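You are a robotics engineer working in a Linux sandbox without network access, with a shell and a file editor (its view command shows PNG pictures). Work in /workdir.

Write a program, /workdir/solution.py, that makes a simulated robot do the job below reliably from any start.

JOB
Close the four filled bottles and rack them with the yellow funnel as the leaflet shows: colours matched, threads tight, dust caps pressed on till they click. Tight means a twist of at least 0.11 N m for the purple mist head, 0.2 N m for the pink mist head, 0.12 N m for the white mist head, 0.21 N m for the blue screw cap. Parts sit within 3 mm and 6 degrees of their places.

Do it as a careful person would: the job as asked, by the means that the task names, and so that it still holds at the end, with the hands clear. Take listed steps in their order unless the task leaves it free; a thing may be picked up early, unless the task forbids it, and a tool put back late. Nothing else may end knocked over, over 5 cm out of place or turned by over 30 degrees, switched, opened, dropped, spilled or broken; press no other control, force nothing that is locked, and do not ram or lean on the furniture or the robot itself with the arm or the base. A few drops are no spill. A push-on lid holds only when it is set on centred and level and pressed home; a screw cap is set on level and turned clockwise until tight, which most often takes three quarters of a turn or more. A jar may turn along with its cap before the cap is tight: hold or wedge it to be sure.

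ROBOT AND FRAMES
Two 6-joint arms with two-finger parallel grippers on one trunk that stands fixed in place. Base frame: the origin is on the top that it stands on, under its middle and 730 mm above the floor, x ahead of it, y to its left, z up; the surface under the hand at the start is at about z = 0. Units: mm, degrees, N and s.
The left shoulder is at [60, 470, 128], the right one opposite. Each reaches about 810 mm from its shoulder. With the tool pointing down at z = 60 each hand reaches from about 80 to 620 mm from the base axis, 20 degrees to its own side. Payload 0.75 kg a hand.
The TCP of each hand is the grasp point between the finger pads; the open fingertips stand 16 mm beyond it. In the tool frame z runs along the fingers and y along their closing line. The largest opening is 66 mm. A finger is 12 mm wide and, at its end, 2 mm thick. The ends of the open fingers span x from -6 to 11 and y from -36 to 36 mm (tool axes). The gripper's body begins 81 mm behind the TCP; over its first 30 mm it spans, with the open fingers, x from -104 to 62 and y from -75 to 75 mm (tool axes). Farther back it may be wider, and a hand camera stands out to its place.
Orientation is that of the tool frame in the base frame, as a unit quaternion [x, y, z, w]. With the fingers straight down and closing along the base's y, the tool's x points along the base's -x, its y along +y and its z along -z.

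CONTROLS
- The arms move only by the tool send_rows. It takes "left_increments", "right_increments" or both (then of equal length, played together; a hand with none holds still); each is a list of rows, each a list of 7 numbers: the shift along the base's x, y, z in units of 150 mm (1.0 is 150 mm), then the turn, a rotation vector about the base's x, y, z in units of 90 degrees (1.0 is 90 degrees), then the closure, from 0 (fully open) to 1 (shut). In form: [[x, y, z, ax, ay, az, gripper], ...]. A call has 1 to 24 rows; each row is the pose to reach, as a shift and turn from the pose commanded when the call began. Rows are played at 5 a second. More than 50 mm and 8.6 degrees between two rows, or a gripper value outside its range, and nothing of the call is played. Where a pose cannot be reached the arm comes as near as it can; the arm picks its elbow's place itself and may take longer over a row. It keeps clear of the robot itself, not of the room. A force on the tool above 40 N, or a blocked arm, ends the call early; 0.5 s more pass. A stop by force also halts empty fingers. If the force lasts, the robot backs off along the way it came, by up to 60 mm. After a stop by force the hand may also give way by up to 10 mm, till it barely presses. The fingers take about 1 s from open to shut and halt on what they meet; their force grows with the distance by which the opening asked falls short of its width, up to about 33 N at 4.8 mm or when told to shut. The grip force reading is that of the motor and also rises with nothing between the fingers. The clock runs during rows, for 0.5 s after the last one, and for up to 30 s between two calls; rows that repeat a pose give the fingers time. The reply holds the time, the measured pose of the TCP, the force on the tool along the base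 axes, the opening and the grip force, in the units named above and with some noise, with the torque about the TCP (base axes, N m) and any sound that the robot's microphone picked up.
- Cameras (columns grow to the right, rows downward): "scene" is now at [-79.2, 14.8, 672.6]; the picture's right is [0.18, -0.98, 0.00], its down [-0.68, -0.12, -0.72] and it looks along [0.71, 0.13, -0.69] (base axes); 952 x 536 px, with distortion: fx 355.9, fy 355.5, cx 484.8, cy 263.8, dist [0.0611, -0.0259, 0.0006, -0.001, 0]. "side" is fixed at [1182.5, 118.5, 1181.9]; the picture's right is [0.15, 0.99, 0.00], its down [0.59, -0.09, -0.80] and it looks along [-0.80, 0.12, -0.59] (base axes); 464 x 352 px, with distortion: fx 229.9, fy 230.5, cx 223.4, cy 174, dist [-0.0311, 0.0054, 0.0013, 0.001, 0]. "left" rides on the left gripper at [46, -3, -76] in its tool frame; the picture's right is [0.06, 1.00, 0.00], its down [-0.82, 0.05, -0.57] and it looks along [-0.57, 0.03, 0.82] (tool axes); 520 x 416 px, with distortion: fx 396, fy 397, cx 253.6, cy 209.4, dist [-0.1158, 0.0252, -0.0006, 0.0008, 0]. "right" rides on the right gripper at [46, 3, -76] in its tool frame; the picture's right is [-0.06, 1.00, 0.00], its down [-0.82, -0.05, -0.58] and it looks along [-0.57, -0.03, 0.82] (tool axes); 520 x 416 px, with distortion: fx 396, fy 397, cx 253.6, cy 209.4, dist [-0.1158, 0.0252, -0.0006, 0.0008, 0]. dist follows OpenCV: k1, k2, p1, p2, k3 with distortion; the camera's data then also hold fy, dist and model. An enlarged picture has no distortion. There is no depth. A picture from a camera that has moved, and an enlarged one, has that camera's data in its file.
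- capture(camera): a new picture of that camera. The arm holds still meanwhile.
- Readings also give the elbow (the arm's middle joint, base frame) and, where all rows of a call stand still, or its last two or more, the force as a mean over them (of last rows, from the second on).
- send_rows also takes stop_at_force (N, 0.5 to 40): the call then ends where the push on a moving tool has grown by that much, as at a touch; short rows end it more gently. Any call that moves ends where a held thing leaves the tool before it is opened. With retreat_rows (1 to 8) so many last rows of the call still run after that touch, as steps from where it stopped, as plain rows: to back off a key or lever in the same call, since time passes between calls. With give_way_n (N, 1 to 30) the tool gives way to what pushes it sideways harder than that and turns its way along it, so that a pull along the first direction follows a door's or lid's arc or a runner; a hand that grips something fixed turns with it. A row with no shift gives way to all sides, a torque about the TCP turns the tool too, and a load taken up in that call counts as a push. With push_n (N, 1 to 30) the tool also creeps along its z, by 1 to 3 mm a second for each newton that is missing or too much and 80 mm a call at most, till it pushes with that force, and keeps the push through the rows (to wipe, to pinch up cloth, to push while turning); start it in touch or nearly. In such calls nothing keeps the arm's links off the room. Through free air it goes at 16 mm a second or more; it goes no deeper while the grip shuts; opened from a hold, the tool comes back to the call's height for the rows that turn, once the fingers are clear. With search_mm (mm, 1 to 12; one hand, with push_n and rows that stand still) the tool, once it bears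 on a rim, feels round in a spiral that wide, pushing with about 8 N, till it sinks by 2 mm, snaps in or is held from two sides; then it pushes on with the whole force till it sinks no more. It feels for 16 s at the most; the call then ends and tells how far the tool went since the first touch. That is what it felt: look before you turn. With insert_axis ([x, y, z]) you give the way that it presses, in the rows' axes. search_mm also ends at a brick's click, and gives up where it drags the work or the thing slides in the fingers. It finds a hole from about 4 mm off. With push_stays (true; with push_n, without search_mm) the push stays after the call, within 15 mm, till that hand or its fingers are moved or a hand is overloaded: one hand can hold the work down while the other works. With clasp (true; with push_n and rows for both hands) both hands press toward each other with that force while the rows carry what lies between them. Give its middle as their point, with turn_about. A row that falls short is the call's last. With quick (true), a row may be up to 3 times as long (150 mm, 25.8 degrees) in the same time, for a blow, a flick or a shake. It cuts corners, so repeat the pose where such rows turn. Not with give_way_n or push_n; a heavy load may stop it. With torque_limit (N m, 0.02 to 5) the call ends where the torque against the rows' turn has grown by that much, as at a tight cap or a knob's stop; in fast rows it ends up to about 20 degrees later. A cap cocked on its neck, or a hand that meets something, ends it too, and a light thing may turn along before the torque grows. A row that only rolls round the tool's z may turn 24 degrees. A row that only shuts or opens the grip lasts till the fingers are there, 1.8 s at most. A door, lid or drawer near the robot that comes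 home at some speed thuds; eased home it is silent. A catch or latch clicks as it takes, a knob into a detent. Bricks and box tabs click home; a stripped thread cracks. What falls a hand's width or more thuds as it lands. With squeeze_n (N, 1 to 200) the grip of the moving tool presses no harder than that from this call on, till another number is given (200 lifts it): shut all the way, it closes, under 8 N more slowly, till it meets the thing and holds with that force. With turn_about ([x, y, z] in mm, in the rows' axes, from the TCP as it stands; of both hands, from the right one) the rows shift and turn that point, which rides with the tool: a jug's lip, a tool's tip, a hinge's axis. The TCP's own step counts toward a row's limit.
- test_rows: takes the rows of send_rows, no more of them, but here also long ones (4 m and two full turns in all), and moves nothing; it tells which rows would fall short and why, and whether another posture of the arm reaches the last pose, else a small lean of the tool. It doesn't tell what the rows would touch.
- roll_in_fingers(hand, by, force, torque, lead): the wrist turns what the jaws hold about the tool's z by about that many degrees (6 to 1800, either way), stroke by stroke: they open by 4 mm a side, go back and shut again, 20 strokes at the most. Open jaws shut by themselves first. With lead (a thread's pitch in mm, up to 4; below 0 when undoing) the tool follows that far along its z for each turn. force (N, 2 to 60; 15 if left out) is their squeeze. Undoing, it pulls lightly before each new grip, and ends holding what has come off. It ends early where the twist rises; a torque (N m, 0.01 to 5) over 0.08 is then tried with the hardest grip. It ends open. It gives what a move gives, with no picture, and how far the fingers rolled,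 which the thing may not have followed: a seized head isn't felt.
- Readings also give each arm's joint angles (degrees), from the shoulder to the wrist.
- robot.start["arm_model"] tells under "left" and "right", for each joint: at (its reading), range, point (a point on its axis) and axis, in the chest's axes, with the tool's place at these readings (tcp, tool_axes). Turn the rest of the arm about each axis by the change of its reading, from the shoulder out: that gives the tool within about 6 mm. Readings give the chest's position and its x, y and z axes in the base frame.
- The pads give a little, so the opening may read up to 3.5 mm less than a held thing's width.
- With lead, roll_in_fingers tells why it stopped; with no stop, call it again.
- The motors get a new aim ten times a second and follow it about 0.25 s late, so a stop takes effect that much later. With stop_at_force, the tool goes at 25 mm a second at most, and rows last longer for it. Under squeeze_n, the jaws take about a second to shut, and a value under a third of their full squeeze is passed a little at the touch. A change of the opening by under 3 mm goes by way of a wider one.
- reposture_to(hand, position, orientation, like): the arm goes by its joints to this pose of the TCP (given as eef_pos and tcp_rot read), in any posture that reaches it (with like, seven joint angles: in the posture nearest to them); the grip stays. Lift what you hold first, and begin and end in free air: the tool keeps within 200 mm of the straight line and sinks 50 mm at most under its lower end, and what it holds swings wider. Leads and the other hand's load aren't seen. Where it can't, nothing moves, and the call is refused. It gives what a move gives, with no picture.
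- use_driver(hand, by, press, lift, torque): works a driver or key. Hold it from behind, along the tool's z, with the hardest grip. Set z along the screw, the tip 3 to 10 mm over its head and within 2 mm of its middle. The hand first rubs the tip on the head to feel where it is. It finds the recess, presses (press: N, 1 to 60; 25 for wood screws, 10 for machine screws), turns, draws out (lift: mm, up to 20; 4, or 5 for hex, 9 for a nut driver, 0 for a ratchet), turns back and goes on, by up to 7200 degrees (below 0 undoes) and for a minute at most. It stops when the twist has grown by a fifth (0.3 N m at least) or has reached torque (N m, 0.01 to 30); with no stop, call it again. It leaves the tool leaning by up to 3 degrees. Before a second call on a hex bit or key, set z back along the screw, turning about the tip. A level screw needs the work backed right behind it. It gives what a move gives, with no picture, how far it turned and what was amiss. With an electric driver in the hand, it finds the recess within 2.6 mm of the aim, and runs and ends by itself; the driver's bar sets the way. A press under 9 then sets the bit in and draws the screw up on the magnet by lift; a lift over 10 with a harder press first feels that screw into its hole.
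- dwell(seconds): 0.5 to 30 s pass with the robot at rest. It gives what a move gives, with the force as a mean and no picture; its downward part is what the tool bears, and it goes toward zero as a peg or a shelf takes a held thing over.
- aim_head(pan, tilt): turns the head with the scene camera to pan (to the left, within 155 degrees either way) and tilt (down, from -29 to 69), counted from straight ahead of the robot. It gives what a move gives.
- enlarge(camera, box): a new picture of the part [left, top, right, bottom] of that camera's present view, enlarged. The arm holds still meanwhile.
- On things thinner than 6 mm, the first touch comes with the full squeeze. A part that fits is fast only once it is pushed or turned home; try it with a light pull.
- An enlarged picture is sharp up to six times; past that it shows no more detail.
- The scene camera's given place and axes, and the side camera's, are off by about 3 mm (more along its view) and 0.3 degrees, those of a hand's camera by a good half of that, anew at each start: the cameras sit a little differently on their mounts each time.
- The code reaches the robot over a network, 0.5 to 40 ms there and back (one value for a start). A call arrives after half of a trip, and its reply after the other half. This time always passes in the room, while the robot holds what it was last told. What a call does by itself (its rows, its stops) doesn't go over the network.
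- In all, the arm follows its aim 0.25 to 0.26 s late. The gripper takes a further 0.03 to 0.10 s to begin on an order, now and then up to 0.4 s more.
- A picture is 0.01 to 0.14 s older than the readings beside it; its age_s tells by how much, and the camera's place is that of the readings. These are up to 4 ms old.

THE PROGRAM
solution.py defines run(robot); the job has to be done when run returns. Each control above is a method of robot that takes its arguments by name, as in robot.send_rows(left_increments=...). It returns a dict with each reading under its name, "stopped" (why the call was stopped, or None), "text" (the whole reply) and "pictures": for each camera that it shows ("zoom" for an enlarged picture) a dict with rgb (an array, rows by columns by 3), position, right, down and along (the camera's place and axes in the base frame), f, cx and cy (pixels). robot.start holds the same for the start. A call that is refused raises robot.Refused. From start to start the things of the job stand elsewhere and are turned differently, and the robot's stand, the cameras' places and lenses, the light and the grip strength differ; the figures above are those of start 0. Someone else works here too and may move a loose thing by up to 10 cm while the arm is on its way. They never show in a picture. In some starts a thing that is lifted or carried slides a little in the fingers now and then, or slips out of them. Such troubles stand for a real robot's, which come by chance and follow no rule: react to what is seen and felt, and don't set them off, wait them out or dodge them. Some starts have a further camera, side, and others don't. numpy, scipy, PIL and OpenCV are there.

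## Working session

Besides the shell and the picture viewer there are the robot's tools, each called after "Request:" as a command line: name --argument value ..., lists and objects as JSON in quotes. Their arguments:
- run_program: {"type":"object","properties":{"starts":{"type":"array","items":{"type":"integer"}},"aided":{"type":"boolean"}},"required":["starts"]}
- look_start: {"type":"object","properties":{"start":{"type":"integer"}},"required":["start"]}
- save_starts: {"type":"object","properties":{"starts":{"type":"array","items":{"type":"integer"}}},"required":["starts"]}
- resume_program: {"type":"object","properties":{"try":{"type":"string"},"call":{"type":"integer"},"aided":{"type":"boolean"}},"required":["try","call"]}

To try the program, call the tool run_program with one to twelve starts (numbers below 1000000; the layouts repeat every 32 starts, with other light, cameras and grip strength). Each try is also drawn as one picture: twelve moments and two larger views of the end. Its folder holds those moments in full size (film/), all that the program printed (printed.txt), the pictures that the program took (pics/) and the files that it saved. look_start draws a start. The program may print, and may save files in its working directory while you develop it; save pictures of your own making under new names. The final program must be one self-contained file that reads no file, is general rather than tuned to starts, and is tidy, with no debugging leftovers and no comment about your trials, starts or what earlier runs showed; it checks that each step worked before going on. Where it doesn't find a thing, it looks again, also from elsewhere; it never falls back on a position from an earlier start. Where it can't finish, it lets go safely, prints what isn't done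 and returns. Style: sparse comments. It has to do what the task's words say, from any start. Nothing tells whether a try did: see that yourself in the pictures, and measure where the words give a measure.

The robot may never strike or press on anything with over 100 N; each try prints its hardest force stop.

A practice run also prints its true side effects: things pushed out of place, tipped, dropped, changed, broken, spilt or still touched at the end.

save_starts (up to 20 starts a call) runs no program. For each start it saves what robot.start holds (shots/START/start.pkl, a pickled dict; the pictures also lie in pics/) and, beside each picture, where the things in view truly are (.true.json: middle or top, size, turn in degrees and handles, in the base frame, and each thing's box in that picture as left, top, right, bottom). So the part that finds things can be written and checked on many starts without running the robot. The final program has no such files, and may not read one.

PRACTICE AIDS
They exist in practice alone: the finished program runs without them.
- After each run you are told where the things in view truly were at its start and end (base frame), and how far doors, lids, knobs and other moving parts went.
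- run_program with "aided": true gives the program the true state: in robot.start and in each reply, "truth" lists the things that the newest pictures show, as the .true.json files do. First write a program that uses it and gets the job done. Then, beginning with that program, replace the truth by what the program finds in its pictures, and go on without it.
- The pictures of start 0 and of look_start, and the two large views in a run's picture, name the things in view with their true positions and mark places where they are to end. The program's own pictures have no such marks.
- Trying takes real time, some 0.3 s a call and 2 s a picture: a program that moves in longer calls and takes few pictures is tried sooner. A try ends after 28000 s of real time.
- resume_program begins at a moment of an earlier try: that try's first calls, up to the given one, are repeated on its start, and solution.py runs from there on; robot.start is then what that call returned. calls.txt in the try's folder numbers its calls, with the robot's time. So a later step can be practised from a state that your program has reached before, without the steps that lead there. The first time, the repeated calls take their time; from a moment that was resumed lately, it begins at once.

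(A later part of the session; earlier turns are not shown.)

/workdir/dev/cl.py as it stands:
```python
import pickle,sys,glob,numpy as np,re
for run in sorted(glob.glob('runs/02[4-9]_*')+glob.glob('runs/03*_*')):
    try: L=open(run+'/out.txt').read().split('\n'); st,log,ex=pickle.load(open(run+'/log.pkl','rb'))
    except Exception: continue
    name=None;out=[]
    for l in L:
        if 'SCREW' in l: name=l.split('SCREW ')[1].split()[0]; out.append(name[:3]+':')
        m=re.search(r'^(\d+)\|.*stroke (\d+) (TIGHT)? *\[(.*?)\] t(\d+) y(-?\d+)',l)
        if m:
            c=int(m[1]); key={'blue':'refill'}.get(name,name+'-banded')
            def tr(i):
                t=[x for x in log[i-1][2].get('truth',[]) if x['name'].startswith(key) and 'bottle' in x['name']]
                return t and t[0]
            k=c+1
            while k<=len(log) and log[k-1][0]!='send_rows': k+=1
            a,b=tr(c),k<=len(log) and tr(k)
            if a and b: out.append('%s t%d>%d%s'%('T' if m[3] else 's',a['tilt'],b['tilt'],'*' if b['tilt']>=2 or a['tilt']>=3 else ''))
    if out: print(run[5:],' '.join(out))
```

```bash
cd /workdir; cat dev/tr.py dev/rec.py dev/tt.py dev/p3.py; ./py dev/cl.py; sed -n 110,200p src/20_view.py
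```

```text
# ======== dev tracer
import os, traceback
class Abort(Exception): pass
def r1(v,n=1): return '['+' '.join(('%.*f'%(n,x)).replace('-0.0','0.0') for x in np.ravel(v))+']'
class Tr(Job):
    LIMIT=3600; SKIP=()
    def __init__(s,robot):
        s.f=open('out.txt','w'); s.T0=time.time(); s.nv=0; s.off=np.zeros(3); s.tag=''; s.depth=0; os.makedirs('v',exist_ok=True)
        super().__init__(robot)
    def say(s,*a): print('%d|%.0f'%(len(s.robot.log),s.reply['t']),*a,file=s.f,flush=True)
    def call(s,control,**kw):
        if time.time()-s.T0>s.LIMIT: raise Abort('wall limit')
        r=super().call(control,**kw)
        known=('t:','left','right','chest','head pan')
        extra=' / '.join(l for l in r['text'].split('\n') if l.strip() and not l.startswith(known))
        if control=='send_rows' and (r['stopped'] or 'sound' in extra.lower() or 'hear' in extra.lower()): 'torque grew' in extra or s.say('  !!',extra[:110])
        return r
    def err(s,P):
        t=s.robot.truth.get(P.name)
        if t is None or P.p is None: return '(no truth)'
        return 'e%s t%.0f/%.0f'%(r1(P.at(P.shape.height/2)-vec(*t['centre'])-s.off,0),angle_between(P.axis,UP),t.get('tilt',0))
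    def dump(s,v,cam):
        s.nv+=1; v.id=s.nv
        d=dict(png=cv2.imencode('.png',v.rgb)[1],p=v.p,R=v.R,f=v.f,c=v.c,dist=v.dist,blocked=np.packbits(v.blocked>0),camera=cam,tag=s.tag,call=len(s.robot.log),casts=dict(s.casts),
          fit=getattr(v,'fit',None),off=s.off,truth=dict(s.robot.truth),poses=[f.pose for f in (s.rack,s.board,s.leaflet)],done=[P.name for P in s.done],
          parts={n:(P.p,P.axis,P.merit) for n,P in s.parts.items()},
          arms=[dict(q=a.q,gap=a.gap,errors=a.errors,mount_p=a.mount_p,mount_R=a.mount_R,grip=a.grip,hold=a.hold and tuple(a.hold),held=a.held and a.held.name) for a in s.arms])
        pickle.dump(d,open('v/%03d.pkl'%s.nv,'wb'))
    def look(s,arm):
        v=super().look(arm); s.dump(v,arm.name)
        if not v.fit[3] and v.fit[1]>20: s.say('  v%d weak landmark fit %d/%d %.2f'%(v.id,*v.fit[:3]))
        return v
    def zoom(s,arm,view,c,w):
        v=super().zoom(arm,view,c,w); s.dump(v,arm.name if arm else 'scene'); return v
    def find_fixtures(s):
        super().find_fixtures(); t=s.robot.truth
        yb=round((s.rack.p[1]+90)/50)*50-90; s.off=s.rack.p-(210,yb,0); s.say('fixtures',r1(s.rack.pose,2),r1(s.board.pose,2),r1(s.leaflet.pose,2))
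    def survey(s):
        s.tag='survey'; super().survey()
        s.say('survey w%.0f'%(time.time()-s.T0),' | '.join('%s%s %s'%(P.name[:3],P.name.split()[-1][0].upper(),'MISSING' if P.p is None else '%.2f %s'%(P.merit,s.err(P) if P in s.wanted else '')) for P in s.parts.values()))
    def find(s,P,views=()):
        s.tag='find '+P.name; s.say(' find',P.name,'merit %.2f'%P.merit,'v%d'%s.nv); super().find(P,views); s.say(' found',P.name,'%.2f'%P.merit,s.err(P),'v%d'%s.nv)
    def glance(s):
        b={P:P.p for P in s.placed()}; r=s.rack.pose; tag=s.tag; s.tag='glance'; super().glance(); s.tag=tag
        if norm(s.rack.pose-r)>0: s.say('  glance v%d rack moved'%s.nv,r1((s.rack.pose-r)*(1,1,57.3)))
        for P,p in b.items():
            if P not in s.done and P.p is not None and not s.seated(P) and not any(P is a.held for a in s.arms) and (P.p is None or norm(P.p-p)>1): s.say('  glance v%d'%s.nv,P.name,'moved',None if P.p is None else r1(P.p-p),s.err(P))
    def pick(s,P,pl):
        s.tag='pick '+P.name; s.say('PICK',P.name,r1(P.p,0),r1(P.axis),pl.arm.name,'tilt %.0f low %.1f skew %d cost %.0f'%(np.degrees(pl.tilt),pl.hold.low,pl.hold.skew,pl.cost),'w%.0f'%(time.time()-s.T0)); super().pick(P,pl)
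    def relocate(s,P,v):
        fit=super().relocate(P,v); s.say('  fit v%d %.2f*%.2f moved %s'%(s.nv,fit.paint,fit.edges,r1(fit.part.middle()-P.middle())),s.err(fit.part)); return fit
    def fingers(s,arm,gap,**kw):
        super().fingers(arm,gap,**kw)
        if gap==0: s.say('  shut gap %.1f F%s'%(arm.gap,r1(arm.force,0)))
    def check_grip(s,arm,v):
        P=arm.held; g=arm.grip; slid=super().check_grip(arm,v); fit,fits=s.dbg
        s.say('  grip v%d %.2f*%.2f%s gap %.1f dmid %s daxis %.1f'%(v.id,fit.paint,fit.edges,'' if fit is fits[0] else ' ALT(%.2f)'%quality(fits[0]),arm.gap,r1(arm.grip[0]-g[0]+(arm.grip[1]-g[1])*P.shape.middle),angle_between(g[1],arm.grip[1])),s.err(P)); return slid
    def aim(s,arm,seat_of,R):
        s.tag='aim '+arm.held.name; h=seat_of().host; b=h and h.p; out=super().aim(arm,seat_of,R)
        if h: s.say('  host moved',r1(h.p-b),s.err(h))
        return out
    def lower(s,arm,p,R,hs):
        m=arm.pose()[0]-p; left=super().lower(arm,p,R,hs); s.say('  lower from',r1(m),'to',r1(arm.pose()[0]-p),'F',r1(arm.force,0)); return left
    def bear(s,arm,push,q=None,rows=2):
        r=super().bear(arm,push,q,rows)
        if s.tag.startswith('press'): s.say('  bear',r1(push,0),'z %.1f F'%arm.pose()[0][2],r1(arm.force,0))
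        return r
    def press_home(s,arm):
        s.tag='press'; s.say('  press z %.1f'%arm.pose()[0][2]); r=super().press_home(arm); s.tag=''; return r
    def tru(s,*parts):
        T=s.robot.truth
        return ' '.join('%s t%d y%d'%(r1(vec(*T[P.name]['centre'])+s.off-s.home(P)-UP*P.shape.height/2,0),T[P.name]['tilt'],T[P.name]['yaw']) for P in parts if P.name in T)
    def hook_on(s,arm,seat,p,R,att):
        way=(-1)**att; P=arm.held; H=seat.host; o=[]; stem=seat.rise-NECK; mouth=p+R@(arm.grip[0]+arm.grip[1]*stem)+UP*NECK; side=np.cross(UP,unit((mouth-arm.shoulder)*(1,1,0)))*way; orig=s.follow
        def st(*a,**k):
            r=orig(*a,**k); c=P.at(stem)-mouth
            o.append('(%.1f %.1f %.1f F%.0f b%d)'%(c@side,c@np.cross(UP,side),c[2],arm.force[2],s.robot.truth.get(H.name,{}).get('tilt',-1))); return r
        s.follow=st
        try: r=super().hook_on(arm,seat,p,R,att)
        finally: del s.follow
        s.say('  HOOK',P.name[:3],att,'OK' if r else 'NO',len(o),' '.join(o[-4 if r else -3:]),s.tru(P)); return r
    def stroke(s,arm,P,lean):
        r=super().stroke(arm,P,lean); s.say('  stroke %.0f %s'%(P.turned,'TIGHT' if r else ''),s.tru(s.seat(P).host,P)); return r
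    def install(s,P):
        super().install(P); s.say('DONE',P.name,s.tru(P))
    def inspect(s):
        s.tag='inspect'; super().inspect(); s.say('INSPECTED',len(s.done))
    def roll(s,arm,to,*a,**kw):
        r=super().roll(arm,to,*a,**kw)
        if kw: p,R=arm.pose(); s.say('   roll %.0f z %.1f lean %.1f Tz %.2f F%s'%(np.degrees(arm.q[5]),p[2],angle_between(R[:,2],-UP),arm.torque[2],r1(arm.force,0)),'STOP' if r else '')
        return r
    def screw(s,arm,P):
        s.tag='screw '+P.name; s.say(' SCREW',P.name,'w%.0f'%(time.time()-s.T0))
        return super().screw(arm,P)
    def confirm(s,P,v):
        return super().confirm(P,v)
    def withdraw(s,arm,P):
        s.tag='confirm '+P.name; return super().withdraw(arm,P)
    def tell_ends(s,P):
        s.tag='ends '+P.name; a=P.axis; super().tell_ends(P); s.say(' ends',P.name,'v%d'%s.nv,'FLIP' if a@P.axis<0 else 'keep',r1(P.axis),r1(s.dbg,2),s.err(P))
    def set_aside(s,P,pl,seat):
        s.say('ASIDE',P.name,'to',r1(seat.p,0),r1(seat.axis)); return super().set_aside(P,pl,seat)
    def recover(s,P,t):
        s.say('RECOVER',str(t)[:150]); s.tag='recover'; super().recover(P,t)
def trace(robot,cls=Tr):
    robot=Rec(robot).fill(); B=cls(robot)
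    try: B.work(); B.leave(); B.say('FINISHED w%.0f'%(time.time()-B.T0))
    except BaseException as e:
        B.say('EXC',repr(e),*['%s:%d'%(f.name,f.lineno) for f in traceback.extract_tb(e.__traceback__)][-7:])
    B.f.close(); robot.save()
import pickle, time
def strip(r): return {k:(v if k!='pictures' else {c:{a:b for a,b in p.items() if a!='rgb'} for c,p in v.items()}) for k,v in r.items()}
class Rec:
    """dev only: logs every call so that a run can be replayed offline"""
    def __init__(s,robot): s.robot=robot; s.start=robot.start; s.log=[]; s.Refused=robot.Refused; s.truth={}; s.note(robot.start)
    def fill(s):
        s.start=dict(s.start); s.start['pictures']=dict(s.start.get('pictures') or {})
        if 'left_eef_pos' not in s.start or 'left' not in s.start['pictures']: s.start={**s.start,**s.dwell(seconds=0.5),'pictures':s.start['pictures']}
        for c in 'left','right':
            if c not in s.start['pictures']: s.start['pictures'][c]=s.capture(camera=c)['pictures'][c]
        return s
    def note(s,r):
        for t in r.get('truth',[]): s.truth[t['name']]=t
    def __getattr__(s,name):
        def f(**kw):
            r=getattr(s.robot,name)(**kw); s.log.append((name,kw,strip(r))); s.note(r); return r
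        return f
    def save(s,extra=None): pickle.dump((strip(s.start),s.log,extra),open('log.pkl','wb'))
np.set_printoptions(suppress=True,linewidth=200,precision=2)
import pickle,sys,glob,numpy as np
from scipy.spatial.transform import Rotation
run=sorted(glob.glob('runs/%s_start%s'%tuple(sys.argv[1].split(':'))))[-1]
st,log,ex=pickle.load(open(run+'/log.pkl','rb'))
names=sys.argv[4].split(',')
for i in range(int(sys.argv[2]),min(int(sys.argv[3]),len(log))+1):
    n,kw,r=log[i-1]
    if n!='send_rows': print(i,n); continue
    h='left' if 'left_increments' in kw else 'right'
    rows=np.array(kw[h+'_increments'])
    t=[x for x in r.get('truth',[]) if any(k in x['name'] for k in names)]
    f=lambda v,n=0:' '.join('%.*f'%(n,x) for x in v)
    print(i,h[0],len(rows),'d',f(rows[-1][:6]*([150]*3+[90]*3)),'| p',f(r[h+'_eef_pos'],1),'q6 %.0f'%r[h+'_joint angles'][6],'F',f(r[h+'_wrist_force']),'Tz %.2f gap %.1f'%(r[h+'_torque'][2],r[h+'_finger_gap']),'|',' ; '.join('%s %s t%s y%s'%(x['name'][:3],f(x['centre']),x.get('tilt'),x.get('yaw',x.get('turn'))) for x in t),'STOP' if r['stopped'] else '')
from vv import *
import glob
n=len(glob.glob('runs/028_start165/v/*'))
B,v=load('028:165',n); P=B.parts['pink dust cap']; print(P.p,P.axis,B.board.own(P.p))
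for arm in B.arms: arm.q=arm.joints_for(B.parking(arm),DOWN)[0]
t=time.time()
for arm,hold,tilts,cost,q in B.picks(P): print(arm.name,hold,np.degrees(tilts),cost.min(1).round())
print(time.time()-t)
arm=B.right; hold=HOLDS[DUST_CAP][1]
tilt,yaw=np.meshgrid(TILTS,YAWS,indexing='ij'); at,R=grasp_pose(P.p,P.axis,hold,tilt.ravel(),yaw.ravel())
for arm in B.arms:
    q,room=arm.joints_for(at,R); X,r=arm_balls(arm,q,opening(hold)); ob=B.obstacles(arm,[P])
    c=np.minimum(clearance(X,r,ob),arm_room(X)); c[room<0.03]=-99
    for k in np.argsort(-c)[:8]:
        per=[(getattr(o,'name',type(o).__name__),round(float(clearance(X[k],r,[o],table=False)),1)) for o in ob]
        out=[]
        for d in -R[k,:,2]*22,-R[k,:,2]*45,UP*16,UP*32:
            qq,rr=arm.joints_for(at[k]+d,R[k]); out.append(round(float(B.hand_room(arm,qq,opening(hold),ob)),1))
        print(arm.name,np.degrees([tilt.ravel()[k],yaw.ravel()[k],room[k]]).round(),c[k].round(1),out,[x for x in per if x[1]<12])
024_start64 pur: pin: pin: whi: blu:
024_start66 pur: pin: whi: blu:
024_start68 pur: pin: whi: blu:
024_start69 pur: pin: whi: blu:
024_start75 pur: pin: whi: blu:
024_start78 pur: pin: blu:
024_start82 pur: pin: whi: blu:
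024_start83 pur: pin: whi:
026_start131 pur: s t0>0 T t0>0 pin: s t0>0 T t0>0 whi: s t0>0 T t0>0 blu: s t0>0 T t2>0
026_start134 pur: s t0>0 T t0>0 pin: s t0>0 T t4>0* whi: s t0>0 T t0>0 blu: s t0>0 T t0>0
026_start150 pur: s t0>0 T t0>0 pin: s t0>0 T t0>0 whi: s t0>0 T t0>0 blu: s t0>0 T t0>0
027_start111 pur: s t0>0 T t0>0 pin: s t0>0 T t0>0 whi: s t0>0 T t0>0 blu: s t0>0 s t0>0 T t0>0
027_start135 pur: s t0>0 T t0>0 pin: s t0>0 T t0>0 whi: s t0>0 T t0>0 blu: s t0>0 T t0>0
027_start136 pur: s t0>0 T t0>0 pin: s t0>0 T t0>0 whi: s t0>0 T t0>0 blu: s t0>0 T t3>4*
027_start137 pur: s t0>0 T t0>0 pin: s t0>0 T t0>0 whi: s t0>0 T t0>0 blu: s t4>4* T t0>0
027_start138 pur: s t0>0 T t0>0 pin: s t0>0 T t0>0 whi: s t0>0 T t0>0 blu: s t0>0 T t0>0
027_start151 pur: s t0>0 T t0>0 pin: s t0>0 T t0>0 whi: s t0>0 T t0>0 blu: s t0>0 T t0>0
027_start155 pur: s t0>0 T t0>0 pin: s t0>0 T t0>0 whi: s t0>0 T t0>0 blu: s t0>0 T t0>0
027_start95 pur: s t0>0 T t0>0 pin: s t0>0 T t0>0 whi: s t0>0 T t0>0 blu: s t0>0 T t0>0
028_start161 pur: s t0>0 T t0>0 pin: s t0>0 T t0>0 whi: s t0>0 T t0>0 blu: s t0>0 T t3>0*
028_start164 pur: s t0>0 T t0>0 pin: s t0>0 T t0>0 whi: s t0>0 T t0>0 blu: s t0>0 T t0>0
028_start165 pur: s t0>0 T t0>0 pin: s t0>0 T t0>0 whi: s t0>0 T t0>0 blu: s t0>0 T t0>0
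028_start166 pur: s t0>0 T t0>0 pin: s t0>0 T t0>0 whi: s t0>0 T t0>0 blu: s t4>4* T t5>2*
028_start171 pur: s t0>0 T t0>0 pin: s t0>0 T t0>0 whi: s t0>0 T t0>0 blu: s t0>0 T t0>0
028_start174 pur: s t0>0 T t0>0 pin: s t0>0 T t0>0 whi: s t0>0 T t0>0 blu: s t0>0 T t0>0
028_start178 pur: s t0>0 T t0>0 pin: s t0>0 T t0>0 whi: s t0>0 T t0>0 blu: s t0>0 T t0>0
028_start179 pur: s t0>0 T t0>0 pin: s t0>0 T t0>0 whi: s t0>0 T t0>0 blu: s t0>0 T t3>4*
028_start186 pur: s t0>0 T t0>0 pin: s t0>0 T t0>0 whi: s t0>0 T t0>0 blu: s t0>0 T t0>0
        self.place(np.zeros(3))

    def place(self, pose):
        self.pose = pose
        self.p, self.R = vec(pose[0], pose[1], 0), about(2, pose[2]) @ self.lean
        self.edges = self.own_edges @ self.R.T
        self.edges[:, 0] += self.p

    def point(self, *own):
        return self.p + self.R @ vec(*own)

    def own(self, X):
        return (X - self.p) @ self.R

    def bounds(self):
        corners = vec(*[c for box in self.boxes for c in itertools.product(*zip(*box))]) @ self.R.T + self.p
        return corners.min(0), corners.max(0)

    def distance(self, X):
        X = self.own(X)
        gaps = [np.maximum(lo - X, X - hi) for lo, hi in self.boxes]
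        return np.min([norm(np.maximum(g, 0)) + np.minimum(g.max(-1), 0) for g in gaps], 0)

    def hides(self, X, eye, margin=0.0):
        X = self.own(X)
        X, d = np.moveaxis(X, -1, 0).copy(), np.moveaxis(self.own(eye) - X + 1e-9, -1, 0).copy()
        hidden = np.zeros(X.shape[1:], bool)
        for lo, hi in self.boxes:
            enter, leave = 0, 1
            for k in range(3):
                a, b = (lo[k] - margin - X[k]) / d[k], (hi[k] + margin - X[k]) / d[k]
                enter, leave = np.maximum(enter, np.minimum(a, b)), np.minimum(leave, np.maximum(a, b))
            hidden |= enter < leave
        return hidden


RACK_HOLES = {"label": (125, 27.5), "purple": (50, 16.6), "pink": (-12, 16.6), "white": (-78, 19.7),
              "yellow": (-140, 6.5)}
STAND_HOLES = 0, -55, -110, -175


def make_rack():
    labels = [outline(-36, -24, y - 15, y + 15, 32, 4, -1) for y in (50, -12, -78)]
    holes = [hole(4, y, 31.3, radius + 0.6) for y, radius in RACK_HOLES.values()]
    return Fixture([outline(-40, 40, -165, 165, 32)] + labels + holes, [(-40, 40, -165, 165, 0, 32)])


def make_board():
    edges = [outline(-74.5, 74.5, -219.7, 219.7, 7.4, 6), outline(22, 58, -210, 30, 93.8)]
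    return Fixture(edges, [(-75, 75, -220, 220, 0, 8), (22, 58, -210, 30, 82, 94),
                           (22, 58, 22, 30, 0, 82), (22, 58, -210, -202, 0, 82)])


def make_leaflet():
    return Fixture([outline(0, 300, -210, 210, 0, 12)], [(0, 300, -210, 210, -12, 0)], rad(-61))


def edge_normals(view, edges, p=None, R=None):
    X, bright, along = edges[:, 0], edges[:, 1], edges[:, 2]
    u = view.pixel(X, p, R)
    n = unit((view.pixel(X + along, p, R) - u)[:, ::-1] * (1, -1))
    return u, n * np.sign(np.sum((view.pixel(X + bright, p, R) - u) * n, 1))[:, None]


def peak(slope, steps, reach, cap, favour=1.0):
    """Offset and height of the best peak in each row of slope."""
    slope = np.nan_to_num(slope, nan=1e6)
    is_peak = (slope[:, 1:-1] >= slope[:, 2:]) & (slope[:, 1:-1] > slope[:, :-2]) & (slope[:, 1:-1] < 1e5)
    worth = (np.minimum(slope, cap) * favour)[:, 1:-1] * np.exp(-0.5 * (steps[1:-1] / reach) ** 2)
    i = np.argmax(np.where(is_peak, worth, -1), 1) + 1
    rows = np.arange(len(slope))
    a, b, c = slope[rows, i - 1], slope[rows, i], slope[rows, i + 1]
    shift = np.clip(0.5 * (a - c) / np.minimum(a - 2 * b + c, -1e-6), -1, 1)
    return steps[i] + shift * (steps[1] - steps[0]), np.where(is_peak[rows, i - 1], b, 0)


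def edge_offsets(view, u, n, reach):
    steps = np.arange(-reach - 1, reach + 1.01, 0.5)
    profile = sample(view.grey, u[:, None] + n[:, None] * steps[:, None])
    level = np.nan_to_num(profile, nan=255).mean(1, keepdims=True) + 20
    offset, height = peak((profile[:, 2:] - profile[:, :-2]) / level, steps[1:-1], reach, 0.2)
    return offset, (height > 0.025) & view.sees(u + n * offset[:, None])


def robust_step(J, offset, scale, prior, pull, noise):
    step = np.zeros(J.shape[1])
    for _ in range(6):
        miss = offset - J @ step
        JW = J.T / (1 + (miss / scale) ** 2) ** 2 / noise ** 2
        step = np.linalg.solve(JW @ J + prior, JW @ offset + prior @ pull)
    return step, JW @ J, miss
```

```bash
cd /workdir; cat src/40_look.py; cat src/45_find.py | head -220
```

```text
# ---------------------------------------------------------------- looking

BALL = unit(list(itertools.product((-1, -0.5, 0.5, 1), repeat=3)))


def block_fingers(view, arm):
    p, R = arm.pose()
    corners = vec((8, -1.5, 18), (-8, -1.5, 18), (8, 5, 18), (14, -1.5, -25), (-16, -1.5, -25), (14, 22, -25),
                  (16, -1.5, -55), (-25, -1.5, -55), (16, 30, -55)) + (0, arm.gap / 2, 0)
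    along = np.linspace(0, 1, 6)[:, None, None, None]
    for side in -1, 1:
        view.block(p + ((corners[:, None] * along + corners * (1 - along)) * (1, side, 1)) @ R.T)


def block_arm(view, arm):
    centres, radii = arm_balls(arm, arm.q, arm.gap)
    fingers = centres[radii == 0]
    groups = [fingers[side::2, None] + BALL * 3 for side in (0, 1)]
    groups += [centres[k] + BALL * (radii[k] * 1.15 + 5) for k in np.flatnonzero(radii)]
    for points in groups:
        if ((points - view.p) @ view.R[:, 2]).min() > 20:
            view.block(points)


class Looker(Mover):
    def hidden(self, X, eye, skip=()):
        """Which points lie behind something known."""
        hidden = np.zeros(X.shape[:-1], bool)
        for fixture in self.fixtures + [self.leaflet]:
            hidden |= fixture.hides(X, eye, -1.5)
        for part in self.placed():
            if part not in skip:
                hidden |= part.hides(X, eye, 1.5)
        return hidden

    def balance(self, view, camera):
        """Gives the view its tones: brightness, redness and blueness, measured against the mat."""
        X = vec(*[self.board.point(x, y, 8) for x in range(-65, 66, 10) for y in range(-210, 211, 15)])
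        u = view.pixel(X)
        u = u[view.sees(u) & ~self.hidden(X, view.p)]
        tones = np.log(view.soft + 6) @ np.array([[1 / 3, 1, 0], [1 / 3, -1, -1], [1 / 3, 0, 1]], "f4")
        if len(u) > 150 or camera not in self.casts:
            self.casts[camera] = np.nanmedian(sample(tones, u), 0)
        view.tones = tones - self.casts[camera]

    def look(self, arm):
        """A picture by a hand's camera, placed by the landmarks that it shows."""
        picture = self.call("capture", camera=arm.name)["pictures"][arm.name]
        arm.note_mount(picture)
        view = View(picture)
        view.p, view.R = view.expected = arm.camera(arm.q)
        block_fingers(view, arm)
        block_arm(view, self.other(arm))
        edges = np.concatenate([f.edges for f in self.fixtures])
        edges = edges[~self.hidden(edges[:, 0], view.p)]
        doubt = arm.camera_doubt() * 2 + np.diag([1.0] * 3 + [rad(0.25) ** 2] * 3)
        unsure = np.sqrt(np.diag(doubt)[3:].max()) * view.f[0] > 8
        fits = []
        for R in likely_turns(view, edges) if unsure else [view.R]:
            view.p, view.R = view.expected[0], R
            fits.append(locate_camera(view, edges, doubt, (12, 9, 6, 4, 3, 2)) + (view.p, view.R))
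        information, fitting, seen, share, p, R = max(fits, key=lambda fit: fit[1] * (fit[3] + 0.3))
        view.fit = fitting, seen, share, False  # DEV
        if (fitting > 30 and share > 0.15) if unsure else fitting > max(15, seen / 2):
            view.fit = fitting, seen, share, True  # DEV
            arm.learn(p, R, information)
        view.p, view.R = arm.camera(arm.q)
        self.balance(view, arm.name)
        return view

    def zoom(self, arm, view, centre, width):
        """An enlarged picture of about this width (mm) round a point of a view that was just taken."""
        half = np.clip(view.scale(centre) * width / 2, view.size[0] / 12, view.size[0] / 2 - 1)
        half = half * view.size / view.size[0]
        middle = np.clip(view.pixel(centre), half, view.size - half)
        box = [int(v) for v in np.r_[middle - half, middle + half]]
        camera = arm.name if arm else "scene"
        zoomed = View(self.call("enlarge", camera=camera, box=box)["pictures"]["zoom"])
        zoomed.p, zoomed.R = view.p, view.R
        for other in self.arms:
            (block_fingers if other is arm else block_arm)(zoomed, other)
        self.balance(zoomed, camera)
        return zoomed

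    def vantage(self, arm, target, distance, way=UP):
        """Brings a hand's camera to where it sees the target from about this direction."""
        ways = unit(unit(way) + self.random.normal(0, 0.25, (16, 1, 3)) * np.linspace(0, 1.5, 16)[:, None, None])
        R = frame(ways) @ about(2, rad(np.arange(0, 360, 15))) @ DOWN @ frame(unit(arm.mount_R @ (0, -0.2, 1))).T
        eyes = target + ways * distance
        q, room = arm.joints_for(eyes - R @ arm.mount_p, R)
        cost = norm((q - arm.q) * LEVERS) + 20 * angle_between(ways, way) + 4 * angle_between(R[..., 2], -UP)
        hidden = vec(*[any(f.hides(target + UP * 9, eye) for f in self.fixtures) for eye in eyes[:, 0]])
        usable = room > rad(3)
        q, cost = q[usable], (cost + 2000 * hidden[:, None])[usable]
        clear = self.hand_room(arm, q, 66, self.obstacles(arm)) > 25
        if not clear.any():
            raise Trouble("the %s hand cannot look there" % arm.name)
        self.travel(arm, q[clear][cost[clear].argmin()])

    def overview(self, centre, width):
        return self.zoom(None, self.scene, centre, width)

    def scene_view(self):
        view = View(self.call("capture", camera="scene")["pictures"]["scene"])
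        if self.scene:
            view.p, view.R = self.scene.p, self.scene.R
        return view

    def find_fixtures(self):
        self.call("aim_head", pan=-15, tilt=55)
        self.call("dwell", seconds=0.5)
        scene = self.scene = self.scene_view()
        shares = [self.find_fixture(scene, fixture, range(100, 600, 8)) for fixture in self.fixtures]
        view = self.overview((self.rack.p + self.board.p) / 2 + (20, 0, 20), 800)
        fit_fixtures(view, self.fixtures, (10, 6, 3, 2, 2), 1)
        scene.p, scene.R = view.p, view.R
        scene.grey = cv2.morphologyEx(scene.grey, cv2.MORPH_CLOSE, np.ones((5, 5)))
        if min(*shares, self.find_fixture(scene, self.leaflet, range(300, 700, 8))) < 0.3:
            raise Trouble("the rack, the stand or the leaflet is not in view")

    def find_fixture(self, view, fixture, xs):
        fits = []
        for pose in search_fixture(view, fixture, xs, range(-450, 450, 8)):
            fixture.place(pose)
            fits.append((fit_fixtures(view, [fixture], (7, 7, 5, 3, 2), 0.01)[0], fixture.pose))
        share, pose = max(fits, key=lambda fit: fit[0])
        fixture.place(pose)
        return share
# ---------------------------------------------------------------- finding the parts

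Fit = collections.namedtuple("Fit", "part paint edges seen")
GRID = vec(*itertools.product(range(100, 620, 4), range(-620, 460, 4), [0]))
# Where a part's foot goes, how far above that it is free, the part that it sits on, and its axis there.
Seat = collections.namedtuple("Seat", "p rise host axis", defaults=(0, None, UP))
HANGING = {HEAD: 22, FUNNEL: 68}
SINK = {HEAD: 4.5, SCREW_CAP: 4.5, DUST_CAP: 6}
NECK = 7.5
SURE, LIKELY = 0.45, 0.2


def edge_places(view, part, u, du, paint, reach):
    """Where (mm outward) the picture has an edge near each point of a contour, and how clear it is."""
    pixels = np.median(norm(du))
    reach = max(reach, 1.5 / pixels)
    count = min(int(reach * pixels / 0.6), 20) + 3
    steps = np.arange(-count, count + 1) * reach / (count - 3)
    U = u[:, None] + du[:, None] * steps[:, None]
    aside = du[:, None, ::-1] * (1, -1) * max(0.7, 1.5 / pixels)
    rgb = sample(view.soft, np.array([U - aside, U, U + aside])).mean(0)
    level = np.nan_to_num(rgb, nan=255).mean((1, 2))[:, None] + 20
    slope = norm(rgb[:, 3:-1] - rgb[:, 1:-3]) / level
    alike = sample(view.paint(part.colour), U, 0)[np.arange(len(u)), :, paint]
    favour = 0.3 + np.maximum(alike[:, :-4] - alike[:, 4:], 0)
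    offset, height = peak(slope, steps[2:-2], reach * 0.8, 0.4, favour)
    return offset, ramp(height, 0.03, 0.1) * view.sees(u + du * offset[:, None])


def quality(fit):
    return fit.edges * (1 + fit.paint)


def looseness(shift, turn_by, R=np.eye(3)):
    """Information about a pose that is known to these millimetres and degrees along the axes R."""
    R = np.kron(np.eye(2), R)
    return R @ np.diag(np.r_[shift, rad(turn_by)] ** -2.0) @ R.T


def backed(X, eye, part, things):
    """Which points lie in line with a known thing of the part's colour."""
    far = X + (X - eye) * np.clip((X[..., 2:] - 9) / (eye[2] - X[..., 2:]), 0, 1)
    over = np.zeros(X.shape[:-1], bool)
    for thing in things:
        loose = isinstance(thing, Part)
        if loose and thing.colour == part.colour or part.colour == "white" and not (loose and thing.shape in PLAIN_SHAPES):
            over |= thing.hides(far, eye, 0.5)
    return over


def roundness(cap, view, end):
    """How much better the outline of a lying cap fits a rounded than a sharp rim at one end."""
    radius, height, size = cap.shape.radius, cap.shape.height * (end > 0), view.scale(cap.p)
    slopes = np.gradient(cv2.GaussianBlur(view.soft, (0, 0), 0.7), axis=(0, 1))
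    edges = np.sqrt(norm(np.concatenate(slopes, -1))).astype("f4")
    around = about(2, np.linspace(0, 2 * np.pi, 120))[:, :, 0] @ frame(cap.axis).T
    side = unit(np.cross(cap.axis, view.p - cap.p)) * (radius - 0.5)
    total = 0
    for rounding, sign in (1.5, 1), (0, -1):
        rings = [(rounding * (1 - np.cos(a)), rounding * (1 - np.sin(a))) for a in rad(range(0, 91, 15))] + [(0, 9)]
        u = view.pixel(np.concatenate([around * (radius - r) + cap.at(height - end * z) for r, z in rings]))
        drawn = cv2.polylines(np.zeros(edges.shape, "u1"), [cv2.convexHull((u * 16).astype("i4"))], True, 255, 1, cv2.LINE_AA, 4)
        drawn = cv2.GaussianBlur(drawn.astype("f4"), (0, 0), 0.8)
        for corner in view.pixel(cap.at(height - end * 0.5) + np.array([side, -side])).clip(0, view.size - 1):
            patches = [cv2.getRectSubPix(image, (int(size * width),) * 2, tuple(corner))
                       for image, width in ((edges, 4.8), (drawn, 3))]
            total += sign * cv2.matchTemplate(*patches, cv2.TM_CCOEFF_NORMED).max()
    return total


def hollowness(cap, view, end):
    """How plainly an inner rim shows at one end of a cap."""
    around = about(2, np.linspace(0, 2 * np.pi, 40))[:, :, 0] @ frame(cap.axis).T * cap.shape.radius
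    rings = cap.at(cap.shape.height * (end > 0)) + around * np.linspace(0.55, 0.92, 7)[:, None, None]
    tones = sample(view.tones, view.pixel(rings), 0)
    return np.median(norm(tones[2:] - tones[:-2]).max(0))


class Finder(Looker):
    def seat(self, part):
        """Where the leaflet has the part; None if what it goes on is not ready."""
        if part.shape in SINK:
            name, height, rise = {DUST_CAP: (part.colour + " mist head", 92, 13), SCREW_CAP: ("refill bottle", -NECK, NECK),
                                  HEAD: (part.colour + "-banded bottle", -72 - NECK, 72 + NECK)}[part.shape]
            host = self.parts[name]
            return Seat(host.at(height % host.shape.height), rise, host) if host in self.done else None
        floor = 10 if part.shape is FUNNEL else 8
        return Seat(self.rack.point(4, RACK_HOLES[part.colour][0], floor), 32 - floor)

    def home(self, part):
        """Where the part's foot is when it has been made fast."""
        return self.seat(part).p - UP * SINK.get(part.shape, 0)

    def align(self):
        """The parts that are done are where the rack has them."""
        for part in self.wanted:
            if part in self.done:
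                part.p, part.axis = self.home(part), UP

    def stand_holes(self, part):
        height = HANGING.get(part.shape)
        return [Seat(self.board.point(40, y, height), 94 - height) for y in STAND_HOLES if height]

    def berths(self, part):
        """The seats in which a part is sunk in something else."""
        seat = self.seat(part) if part.name in dict(WANTED) else None
        sinks = {0, SINK.get(part.shape, 0)} if seat else ()
        return self.stand_holes(part) + [seat._replace(p=seat.p - UP * sink, rise=seat.rise + sink) for sink in sinks]

    def berth(self, part):
        near = [seat for seat in self.berths(part) if norm(seat.p - part.p) < 8 and part.axis[2] > 0.97]
        return min(near, key=lambda seat: norm(seat.p - part.p), default=None)

    def neighbours(self, part):
        return self.fixtures + [self.leaflet] + [other for other in self.placed() if other.name != part.name]

    def sights(self, part, views, spread=0.0):
        """The views that show some of a part, each with the known things in line with it."""
        centre, size = part.at(part.shape.height / 2), part.shape.height / 2 + part.shape.radius + spread
        probes = np.vstack([part.middle() + BALL[::3] * part.shape.radius, part.at(part.shape.height)])
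        return [(view, [thing for thing in self.neighbours(part) if thing.hides(2 * centre - view.p, view.p, size)])
                for view in views if view.sees(view.pixel(probes)).any()]

    def outline_in(self, sight, part, p, axis, which=slice(None)):
        view, things = sight
        X, across, weight, paint = part.shape.contour(p, axis, view.p, which)
        u = view.pixel(X)
        weight = weight * view.sees(u)
        live = weight > 0
        for thing in things:
            weight[live] *= ~thing.hides(X[live], view.p, 1.0 if isinstance(thing, Part) else -1.0)
        return X, across, u, view.pixel(X + across) - u, weight, paint

    def paint_score(self, part, p, axis, sights, reach, most=200):
        """How well the part's colours end at its contour, for many poses at once; and how much of it is seen."""
        which = np.flatnonzero(part.shape.marks[:, 7])
        which = which[::-(-len(which) // most)]
        paints = np.unique(part.shape.marks[which, 7])
        got = seen = np.zeros(p.shape[:-1] + paints.shape)
        for view, things in sights:
            X, _, u, du, weight, paint = self.outline_in((view, things), part, p, axis, which)
            both = np.array([u - du * (reach + 1.7 * (paint == LIQUID)[..., None]), u + du * reach])
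            inside, outside = np.take_along_axis(sample(view.paint(part.colour), both, 0), paint[None, ..., None], -1)[..., 0]
            if part.colour == "white":
                outside = outside * ramp(np.abs(np.subtract(*sample(view.tones, both, 0)[..., 0])), 0.4, 0.1)
            contrast = np.where(backed(X, view.p, part, things) & (paint == OWN), inside * 0.3, inside - outside * 0.8)
            weight = weight[..., None] * (paint[..., None] == paints) / len(which) * 2
            got, seen = got + (weight * contrast[..., None]).sum(-2), seen + weight.sum(-2)
        score = np.maximum(got / (seen + 0.2 / len(paints)), 0.02).prod(-1) ** (1 / len(paints))
        return score * (1 if part.shape.opaque else 1.3), seen.sum(-1)

    def refine(self, part, sights, prior, pivot, reaches=(3, 2, 1.2, 0.8)):
        """Fits a part's contour to the edges in the pictures; the prior is about its point at height 'pivot'."""
        centre, axis, moved = part.at(pivot), part.axis, np.zeros(6)
        share = 0.0
        for reach in reaches:
            rows = []
            for sight in sights:
                X, across, u, du, weight, paint = self.outline_in(sight, part, centre - axis * pivot, axis)
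                k = weight > 0.25
                if k.sum() > 5:
                    offset, clear = edge_places(sight[0], part, u[k], du[k], paint[k], reach)
                    noise = np.hypot(0.35, 0.7 / norm(du[k]))
                    rows.append(np.c_[offset, noise, weight[k], clear, across[k], np.cross(X[k] - centre, across[k])])
            if not rows:
                break
            rows = np.concatenate(rows)
            offset, noise, weight, clear = rows[:, :4].T
            step, _, miss = robust_step(rows[:, 4:], offset, np.maximum(reach / 2, noise), prior, -moved,
                                        noise * 2 / np.sqrt(weight * clear + 1e-9))
            centre, axis, moved = centre + step[:3], turn(step[3:]) @ axis, moved + step
            share = np.sum(weight * clear * (np.abs(miss) < noise)) / weight.sum()
        part = part.moved(centre - axis * pivot, axis)
        paint, seen = self.paint_score(part, part.p, part.axis, sights, 1.8)
        return Fit(part, float(paint), share, float(seen))

    def floor(self, shape, X):
        on_mat = (np.abs(self.board.own(X)[..., :2]) < (75, 220)).all(-1)
        on_rack = (np.abs(self.rack.own(X)[..., :2]) < (36, 161)).all(-1) & (shape in PLAIN_SHAPES)
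        return 8.0 * on_mat + 32.0 * on_rack

    def resting(self, shape, middle, axis):
        """The feet of parts that rest with their middles over these points."""
        p = middle - axis * shape.middle
        skin = p[..., None, :] + shape.skin @ flip(frame(axis))
        return p - UP * (skin[..., 2] - self.floor(shape, skin)).min(-1)[..., None]

    def refit(self, part, sights, reaches=(3, 2, 1.2, 0.8)):
        """Refines the pose of a part that stands, lies or leans."""
        tilt = angle_between(part.axis, UP)
        prior = (looseness((6, 6, 0.5), (0.15, 0.15, 1)) if tilt < 3 or tilt > 177 else
                 looseness((6, 6, 1), (2, 2, 20)) if abs(tilt - 90) < 3 else looseness((6, 6, 2), (10, 10, 20)))
        return self.refine(part, sights, prior, part.shape.middle, reaches)

    def relocate(self, part, view):
        """The best fit for a part within some millimetres of where it is thought to be."""
        sights = self.sights(part, [view], 10)
        shifts = [vec(x, y, 0) for x in range(-8, 9, 4) for y in range(-8, 9, 4) if x * x + y * y < 90]
        fits = [self.refit(part.moved(part.p + shift, part.axis), sights) for shift in shifts]
        return max(fits, key=lambda fit: quality(fit) - 0.01 * norm(fit.part.middle() - part.middle()))

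    def pose_near(self, part, spot, views):
        """The best pose in which a part may rest near a spot."""
        shape, fits = part.shape, []
        sights = self.sights(part.moved(spot - UP * shape.middle, UP), views, 15)
        for tilt in shape.tilts:
            free = 0 < tilt < 180
            count = 150 if free else 50
            poses = np.c_[self.random.normal(spot[:2], 1 + shape.radius / 4, (count, 2)),
                          np.full(count, rad(tilt)), self.random.uniform(-np.pi, np.pi, count)]
            for reach, least in (4, 0.12), (3, 0.2), (2, 0.25), (1.5, 0.25):
                axis = (about(2, poses[:, 3]) @ about(1, poses[:, 2]))[..., 2]
                p = self.resting(shape, poses[:, :3] * (1, 1, 0), axis)
                score = self.paint_score(part, p, axis, sights, reach, 50)[0]
                best = np.argsort(-score)[:6]
                if score[best[0]] < least:
                    break
                jitter = vec(0.6, 0.6, 0.02 * (free and tilt != 90), 0.06) * reach
                poses = np.r_[poses[best], self.random.normal(poses[best], jitter, (count // 12, 6, 4)).reshape(-1, 4)]
            else:
```

```bash
cd /workdir; cat src/45_find.py | tail -n +221
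```

```text
                fits.append(self.refit(part.moved(p[best[0]], axis[best[0]]), sights))
                if tilt == 0 and fits[0].paint > 0.6 and fits[0].edges > 0.75:
                    break
        return max(fits, key=self.merit, default=None)

    def merit(self, fit):
        part = fit.part
        skin = part.p + part.shape.skin @ frame(part.axis).T
        inside = 0 if self.berth(part) else min(thing.distance(skin).min() for thing in self.neighbours(part))
        upright = angle_between(part.axis, UP) < 3
        return fit.paint * fit.edges * ramp(inside, -5, -2.5) * (1 if upright else 0.9)

    def spots(self, part, views, cells, count, paint=OWN):
        """Places where blobs of the part's colour, or of its liquid, line up in the pictures."""
        shape = part.shape
        height = shape.middle if shape.opaque or paint == LIQUID else np.mean(shape.marks[shape.marks[:, 7] == OWN, 1])
        X = cells + UP * (self.floor(shape, cells) + (height if shape.tilts[0] == 0 else 10))[:, None]
        got, seen = np.zeros(len(X)), np.zeros(len(X))
        for view in views:
            maps = view.paint(part.colour)
            if part.colour == "white":
                maps = maps * ramp(view.tones[..., :1], -0.7, 0.5)
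            _, maps, liquid = cv2.split(cv2.resize(maps, None, fx=0.25, fy=0.25, interpolation=cv2.INTER_AREA))
            if paint == LIQUID:
                maps = np.maximum(liquid, maps * cv2.GaussianBlur(liquid, (0, 0), 3) * 2.5)
            u = view.pixel(X)
            k = np.flatnonzero(view.sees(u))
            k = k[~self.hidden(X[k], view.p)]
            k = k[~backed(X[k], view.p, part, self.neighbours(part) if paint == OWN else [])]
            if len(k):
                size = np.median(view.scale(X[k])) * shape.marks[:, 0].max() / 4
                blob = cv2.GaussianBlur(maps, (0, 0), size * 0.5) - cv2.GaussianBlur(maps, (0, 0), size * 1.6)
                got[k] += sample(blob, (u[k] - 1.5) / 4, 0)
                seen[k] += 1
        score = got / (seen + 0.7)
        score[score < 0.05] = -np.inf
        return X[best_apart(score, X, shape.marks[:, 0].max() + 8, count)]

    def taken(self, part):
        return any(norm(other.middle() - part.middle()) < 8 for other in self.placed())

    def candidates(self, part, views, cells):
        for seat in self.berths(part):
            seated = part.moved(seat.p, UP)
            if norm(cells[:, :2] - seat.p[:2]).min() < 10 and not self.taken(seated):
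                yield self.refit(seated, self.sights(seated, views))
        yield None
        for paint in [OWN] if part.shape.opaque else [LIQUID, OWN]:
            for spot in self.spots(part, views, cells, 6, paint):
                yield self.pose_near(part, spot, views)

    def search(self, parts, views, cells=GRID):
        """Gives the parts that show in the pictures their poses, the clearest first."""
        for enough in SURE, LIKELY:
            fits = []
            for part in (part for part in parts if part.p is None):
                best = 0
                for fit in self.candidates(part, views, cells):
                    if fit:
                        fits.append((self.merit(fit), part, fit.part))
                        best = max(best, fits[-1][0])
                    if best > SURE or best > LIKELY and part.shape is HEAD and not fit:
                        break
            for merit, part, found in sorted(fits, key=lambda fit: -fit[0]):
                if part.p is None and merit > LIKELY * 0.7 and not self.taken(found):
                    fit = self.refit(found, self.sights(found, views), (1.2, 0.8))
                    if self.merit(fit) > (LIKELY if self.berth(found) else enough):
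                        part.p, part.axis, part.merit = fit.part.p, fit.part.axis, self.merit(fit)

    def nearer_arm(self, X):
        return min(self.arms, key=lambda arm: norm(arm.shoulder - X) + 40 * (arm is self.left))

    def look_at(self, target, distance, way=UP, arm=None):
        arm = arm or self.nearer_arm(target)
        self.park(self.other(arm))
        self.vantage(arm, target, distance, way)
        return self.look(arm)

    def overviews(self):
        middle = (self.rack.p + self.board.p) / 2
        return [self.overview(middle + (50, y, 40), 800) for y in (-170, 260)]

    def looks_at(self, *arguments):
        """A list with the view, or an empty one where no hand gets there."""
        try:
            return [self.look_at(*arguments)]
        except Trouble:
            return []

    def round_of_looks(self, spread=0.0):
        for arm, x, y, way in ((self.right, -70, -60, (-0.15, -0.25, 1)), (self.right, -70, -240, (0.25, 0, 1)),
                               (self.right, 90, -110, (0.1, -0.6, 1)), (self.right, 100, -150, (0.05, 0, 1)),
                               (self.right, 100, 70, (0, -0.2, 1)), (self.left, -60, 160, (0, 0.3, 1)),
                               (self.left, 20, 280, (0.2, 0.1, 1)), (self.left, 90, 160, (-0.1, 0.1, 1))):
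            aside = self.random.normal(0, spread, 3) * (1, 1, 0)
            yield self.looks_at(self.board.point(x, y, 0), 360, way + aside, arm)

    def survey(self):
        for arm in self.arms:
            self.fold(arm)
        self.find_fixtures()
        views = sum(self.round_of_looks(), self.overviews())
        self.search(self.parts.values(), views)
        for part in self.wanted:
            if part.p is None or part.merit < 0.3 and not self.berth(part):
                self.find(part, views)

    def find(self, part, views=()):
        """Looks for a part, first where it was, then from the head, then from everywhere, and last from nearby."""
        views, last, part.ends_known = list(views), part.p, False

        def looks():
            if last is not None:
                yield self.looks_at(last * (1, 1, 0), 330)
            for spread in 0.3 * bool(last is None), 0.45:
                for arm in self.arms:
                    self.park(arm)
                yield self.overviews()
                yield from self.round_of_looks(spread)

        for new in looks():
            views += new
            part.p = None
            self.search([part], views)
            if part.p is not None and part.merit < SURE:
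                views += self.looks_at(part.middle(), 240, unit(self.nearer_arm(part.p).shoulder - part.p) * 0.3 + UP)
                part.p = None
                self.search([part], views)
            if part.p is not None:
                return
        raise Trouble("the %s was not found" % part.name)

    def follow_rack(self, view):
        rack, before = self.rack, self.rack.pose
        racked = [(part, rack.own(part.p)) for part in self.placed() if self.seated(part)]

        def fit():
            X = rack.edges[:, 0]
            shown = np.mean(view.sees(view.pixel(X)) & ~self.hidden(X, view.p))
            return fit_fixtures(view, [rack], (5, 3, 2, 2), 0.01, lambda X: self.hidden(X, view.p))[0], shown

        share, shown = fit()
        if shown > 0.35 and share < 0.3 * shown:
            self.find_fixture(self.scene_view(), rack, np.arange(-112, 113, 8) + before[0])
            share, shown = fit()
        if share < max(0.2, 0.4 * shown) or norm((rack.pose - before) * (1, 1, 150)) < 0.5:
            rack.place(before)
        for part, own in racked:
            part.p = rack.point(*own)

    def seated(self, part):
        """Whether the part is on the seat that the leaflet gives it."""
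        berth = self.berth(part)
        return bool(berth) and abs(self.rack.own(berth.p)[0]) < 20 and all(part is not arm.held for arm in self.arms)

    def glance(self):
        """Checks from the head whether the rack or a loose part has moved."""
        view = self.overview((self.rack.p + self.board.p) / 2 + (20, 0, 30), 800)
        self.follow_rack(view)
        for part in self.placed():
            if self.berth(part) or any(part is arm.held for arm in self.arms):
                continue
            fit = self.refit(part, self.sights(part, [view]), (2, 1))
            if fit.seen > 0.7 and fit.paint < 0.15:
                old = part.p, part.axis
                part.p = None
                self.search([part], [view], GRID[norm(GRID - old[0] * (1, 1, 0)) < 140])
                if part.p is None:
                    part.p, part.axis = old
                else:
                    part.ends_known = False

    def confirm(self, part, view):
        """Checks in a view that a part is where it is thought to be, and corrects that."""
        fit = self.relocate(part, view)
        if quality(fit) < 0.55:
            raise Lost("the %s is not where it should be" % part.name)
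        part.p, part.axis = fit.part.p, fit.part.axis

    def tell_ends(self, cap):
        """Looks at a cap from nearby, and turns its axis round if that points to the open end.
        A dust cap is see-through, so its ends only differ from the side."""
        by_outline = cap.shape is DUST_CAP
        ways = {end: unit(cap.axis * end + UP * 1.1) for end in (1, -1)}
        handy = UP + 0.2 * unit(self.nearer_arm(cap.p).shoulder - cap.p)
        end = max(ways, key=lambda end: cap.axis @ handy * end - self.hidden(cap.middle() + cap.axis * end * 8,
                                                                              cap.middle() + ways[end] * 240, [cap]))
        view = self.look_at(cap.middle(), 240, unit(UP - cap.axis * cap.axis[2]) if by_outline else ways[end])
        self.confirm(cap, view)
        view = self.zoom(self.nearer_arm(cap.middle()), view, cap.middle(), 52)
        seen = self.refit(cap, self.sights(cap, [view]), (1.5, 1, 0.6, 0.4)).part
        self.dbg = (roundness(seen, view, 1), roundness(seen, view, -1), hollowness(seen, view, end), end)  # DEV
        if (roundness(seen, view, 1) < roundness(seen, view, -1) if by_outline else
                (hollowness(seen, view, end) > 0.3) == (end > 0)):
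            cap.p, cap.axis = cap.at(cap.shape.height), -cap.axis
        cap.ends_known = True
```

```bash
cd /workdir; grep -n "SCREW blue" -A 22 runs/028_start179/out.txt | cut -c1-220; grep -n "SCREW blue" -A 16 runs/028_start166/out.txt | cut -c1-220
```

```text
170:441|708  SCREW blue screw cap w1602
171-447|715   shut gap 23.9 F[-1 -0 -0]
172-449|720    roll 164 z 160.7 lean 0.2 Tz 0.08 F[2 5 12] 
173-451|722   stroke 329  [0 -1 0] t0 y-71 [1 -1 0] t0 y-119
174-454|728   shut gap 24.1 F[2 3 2]
175-456|730    roll -105 z 156.3 lean 0.5 Tz 0.00 F[4 6 14] 
176-458|734    roll -49 z 157.0 lean 7.3 Tz -0.22 F[1 3 2] STOP
177-460|736   stroke 445 TIGHT [-3 -2 2] t3 y-73 [-5 -2 1] t3 y124
178-462|739   fit v117 0.67*0.47 moved [8.1 -6.0 0.0] e[-0 -4 -7] t0/4
179-464|742   fit v118 0.49*0.53 moved [-5.1 5.0 0.0] e[0 1 -4] t0/3
180-466|744   fit v119 0.55*0.51 moved [7.2 -5.5 0.0] e[-0 -5 -7] t0/3
181-468|749   fit v120 0.69*0.57 moved [6.4 -4.7 0.0] e[-1 -3 -6] t0/3
182-471|751   fit v122 0.02*0.25 moved [1.8 -2.0 0.0] e[152 -35 116] t0/90
183-471|751 RECOVER the blue screw cap is not where it should be
184-471|751  find blue screw cap merit 0.47 v122
185-519|995 EXC Trouble('the blue screw cap was not found') trace:2211 work:2070 persist:2047 recover:2208 recover:2035 find:2146 find:1482
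142:377|592  SCREW blue screw cap w1789
143-379|594   shut gap 23.9 F[0 -2 0]
144-381|599    roll 164 z 156.0 lean 0.5 Tz 0.05 F[2 4 8] 
145-383|602   stroke 329  [-4 1 2] t4 y-80 [-8 2 1] t4 y82
146-385|606   shut gap 23.9 F[1 2 0]
147-387|609    roll -105 z 155.4 lean 0.4 Tz 0.04 F[-1 -0 7] 
148-389|612    roll -47 z 156.2 lean 7.6 Tz -0.12 F[-1 -1 1] STOP
149-391|614   stroke 447 TIGHT [-4 -3 2] t5 y-113 [-7 -5 1] t5 y-67
150-393|617   fit v98 0.68*0.79 moved [7.0 -3.6 0.1] e[-0 -2 -2] t0/2
151-395|620   fit v99 0.41*0.63 moved [-7.4 2.0 0.1] e[0 1 -2] t0/4
152-397|623   fit v100 0.69*0.75 moved [6.5 -2.8 0.1] e[0 -2 -2] t0/2
153-399|627   fit v101 0.79*0.98 moved [2.0 0.3 -0.1] e[-0 0 0] t0/0
154-402|630   fit v103 0.72*0.95 moved [2.1 0.3 -0.1] e[-0 0 0] t0/0
155-402|630 DONE blue screw cap [1 -0 -0] t0 y-84
156-402|630 PICK purple dust cap [323 -172 8] [0.0 0.0 1.0] right tilt 0 low 7.0 skew 0 cost 22 w2036
157-406|639   fit v105 0.61*0.93 moved [0.0 -0.1 0.0] e[-0 0 -0] t0/0
158-411|648   shut gap 18.5 F[0 2 -0]
```

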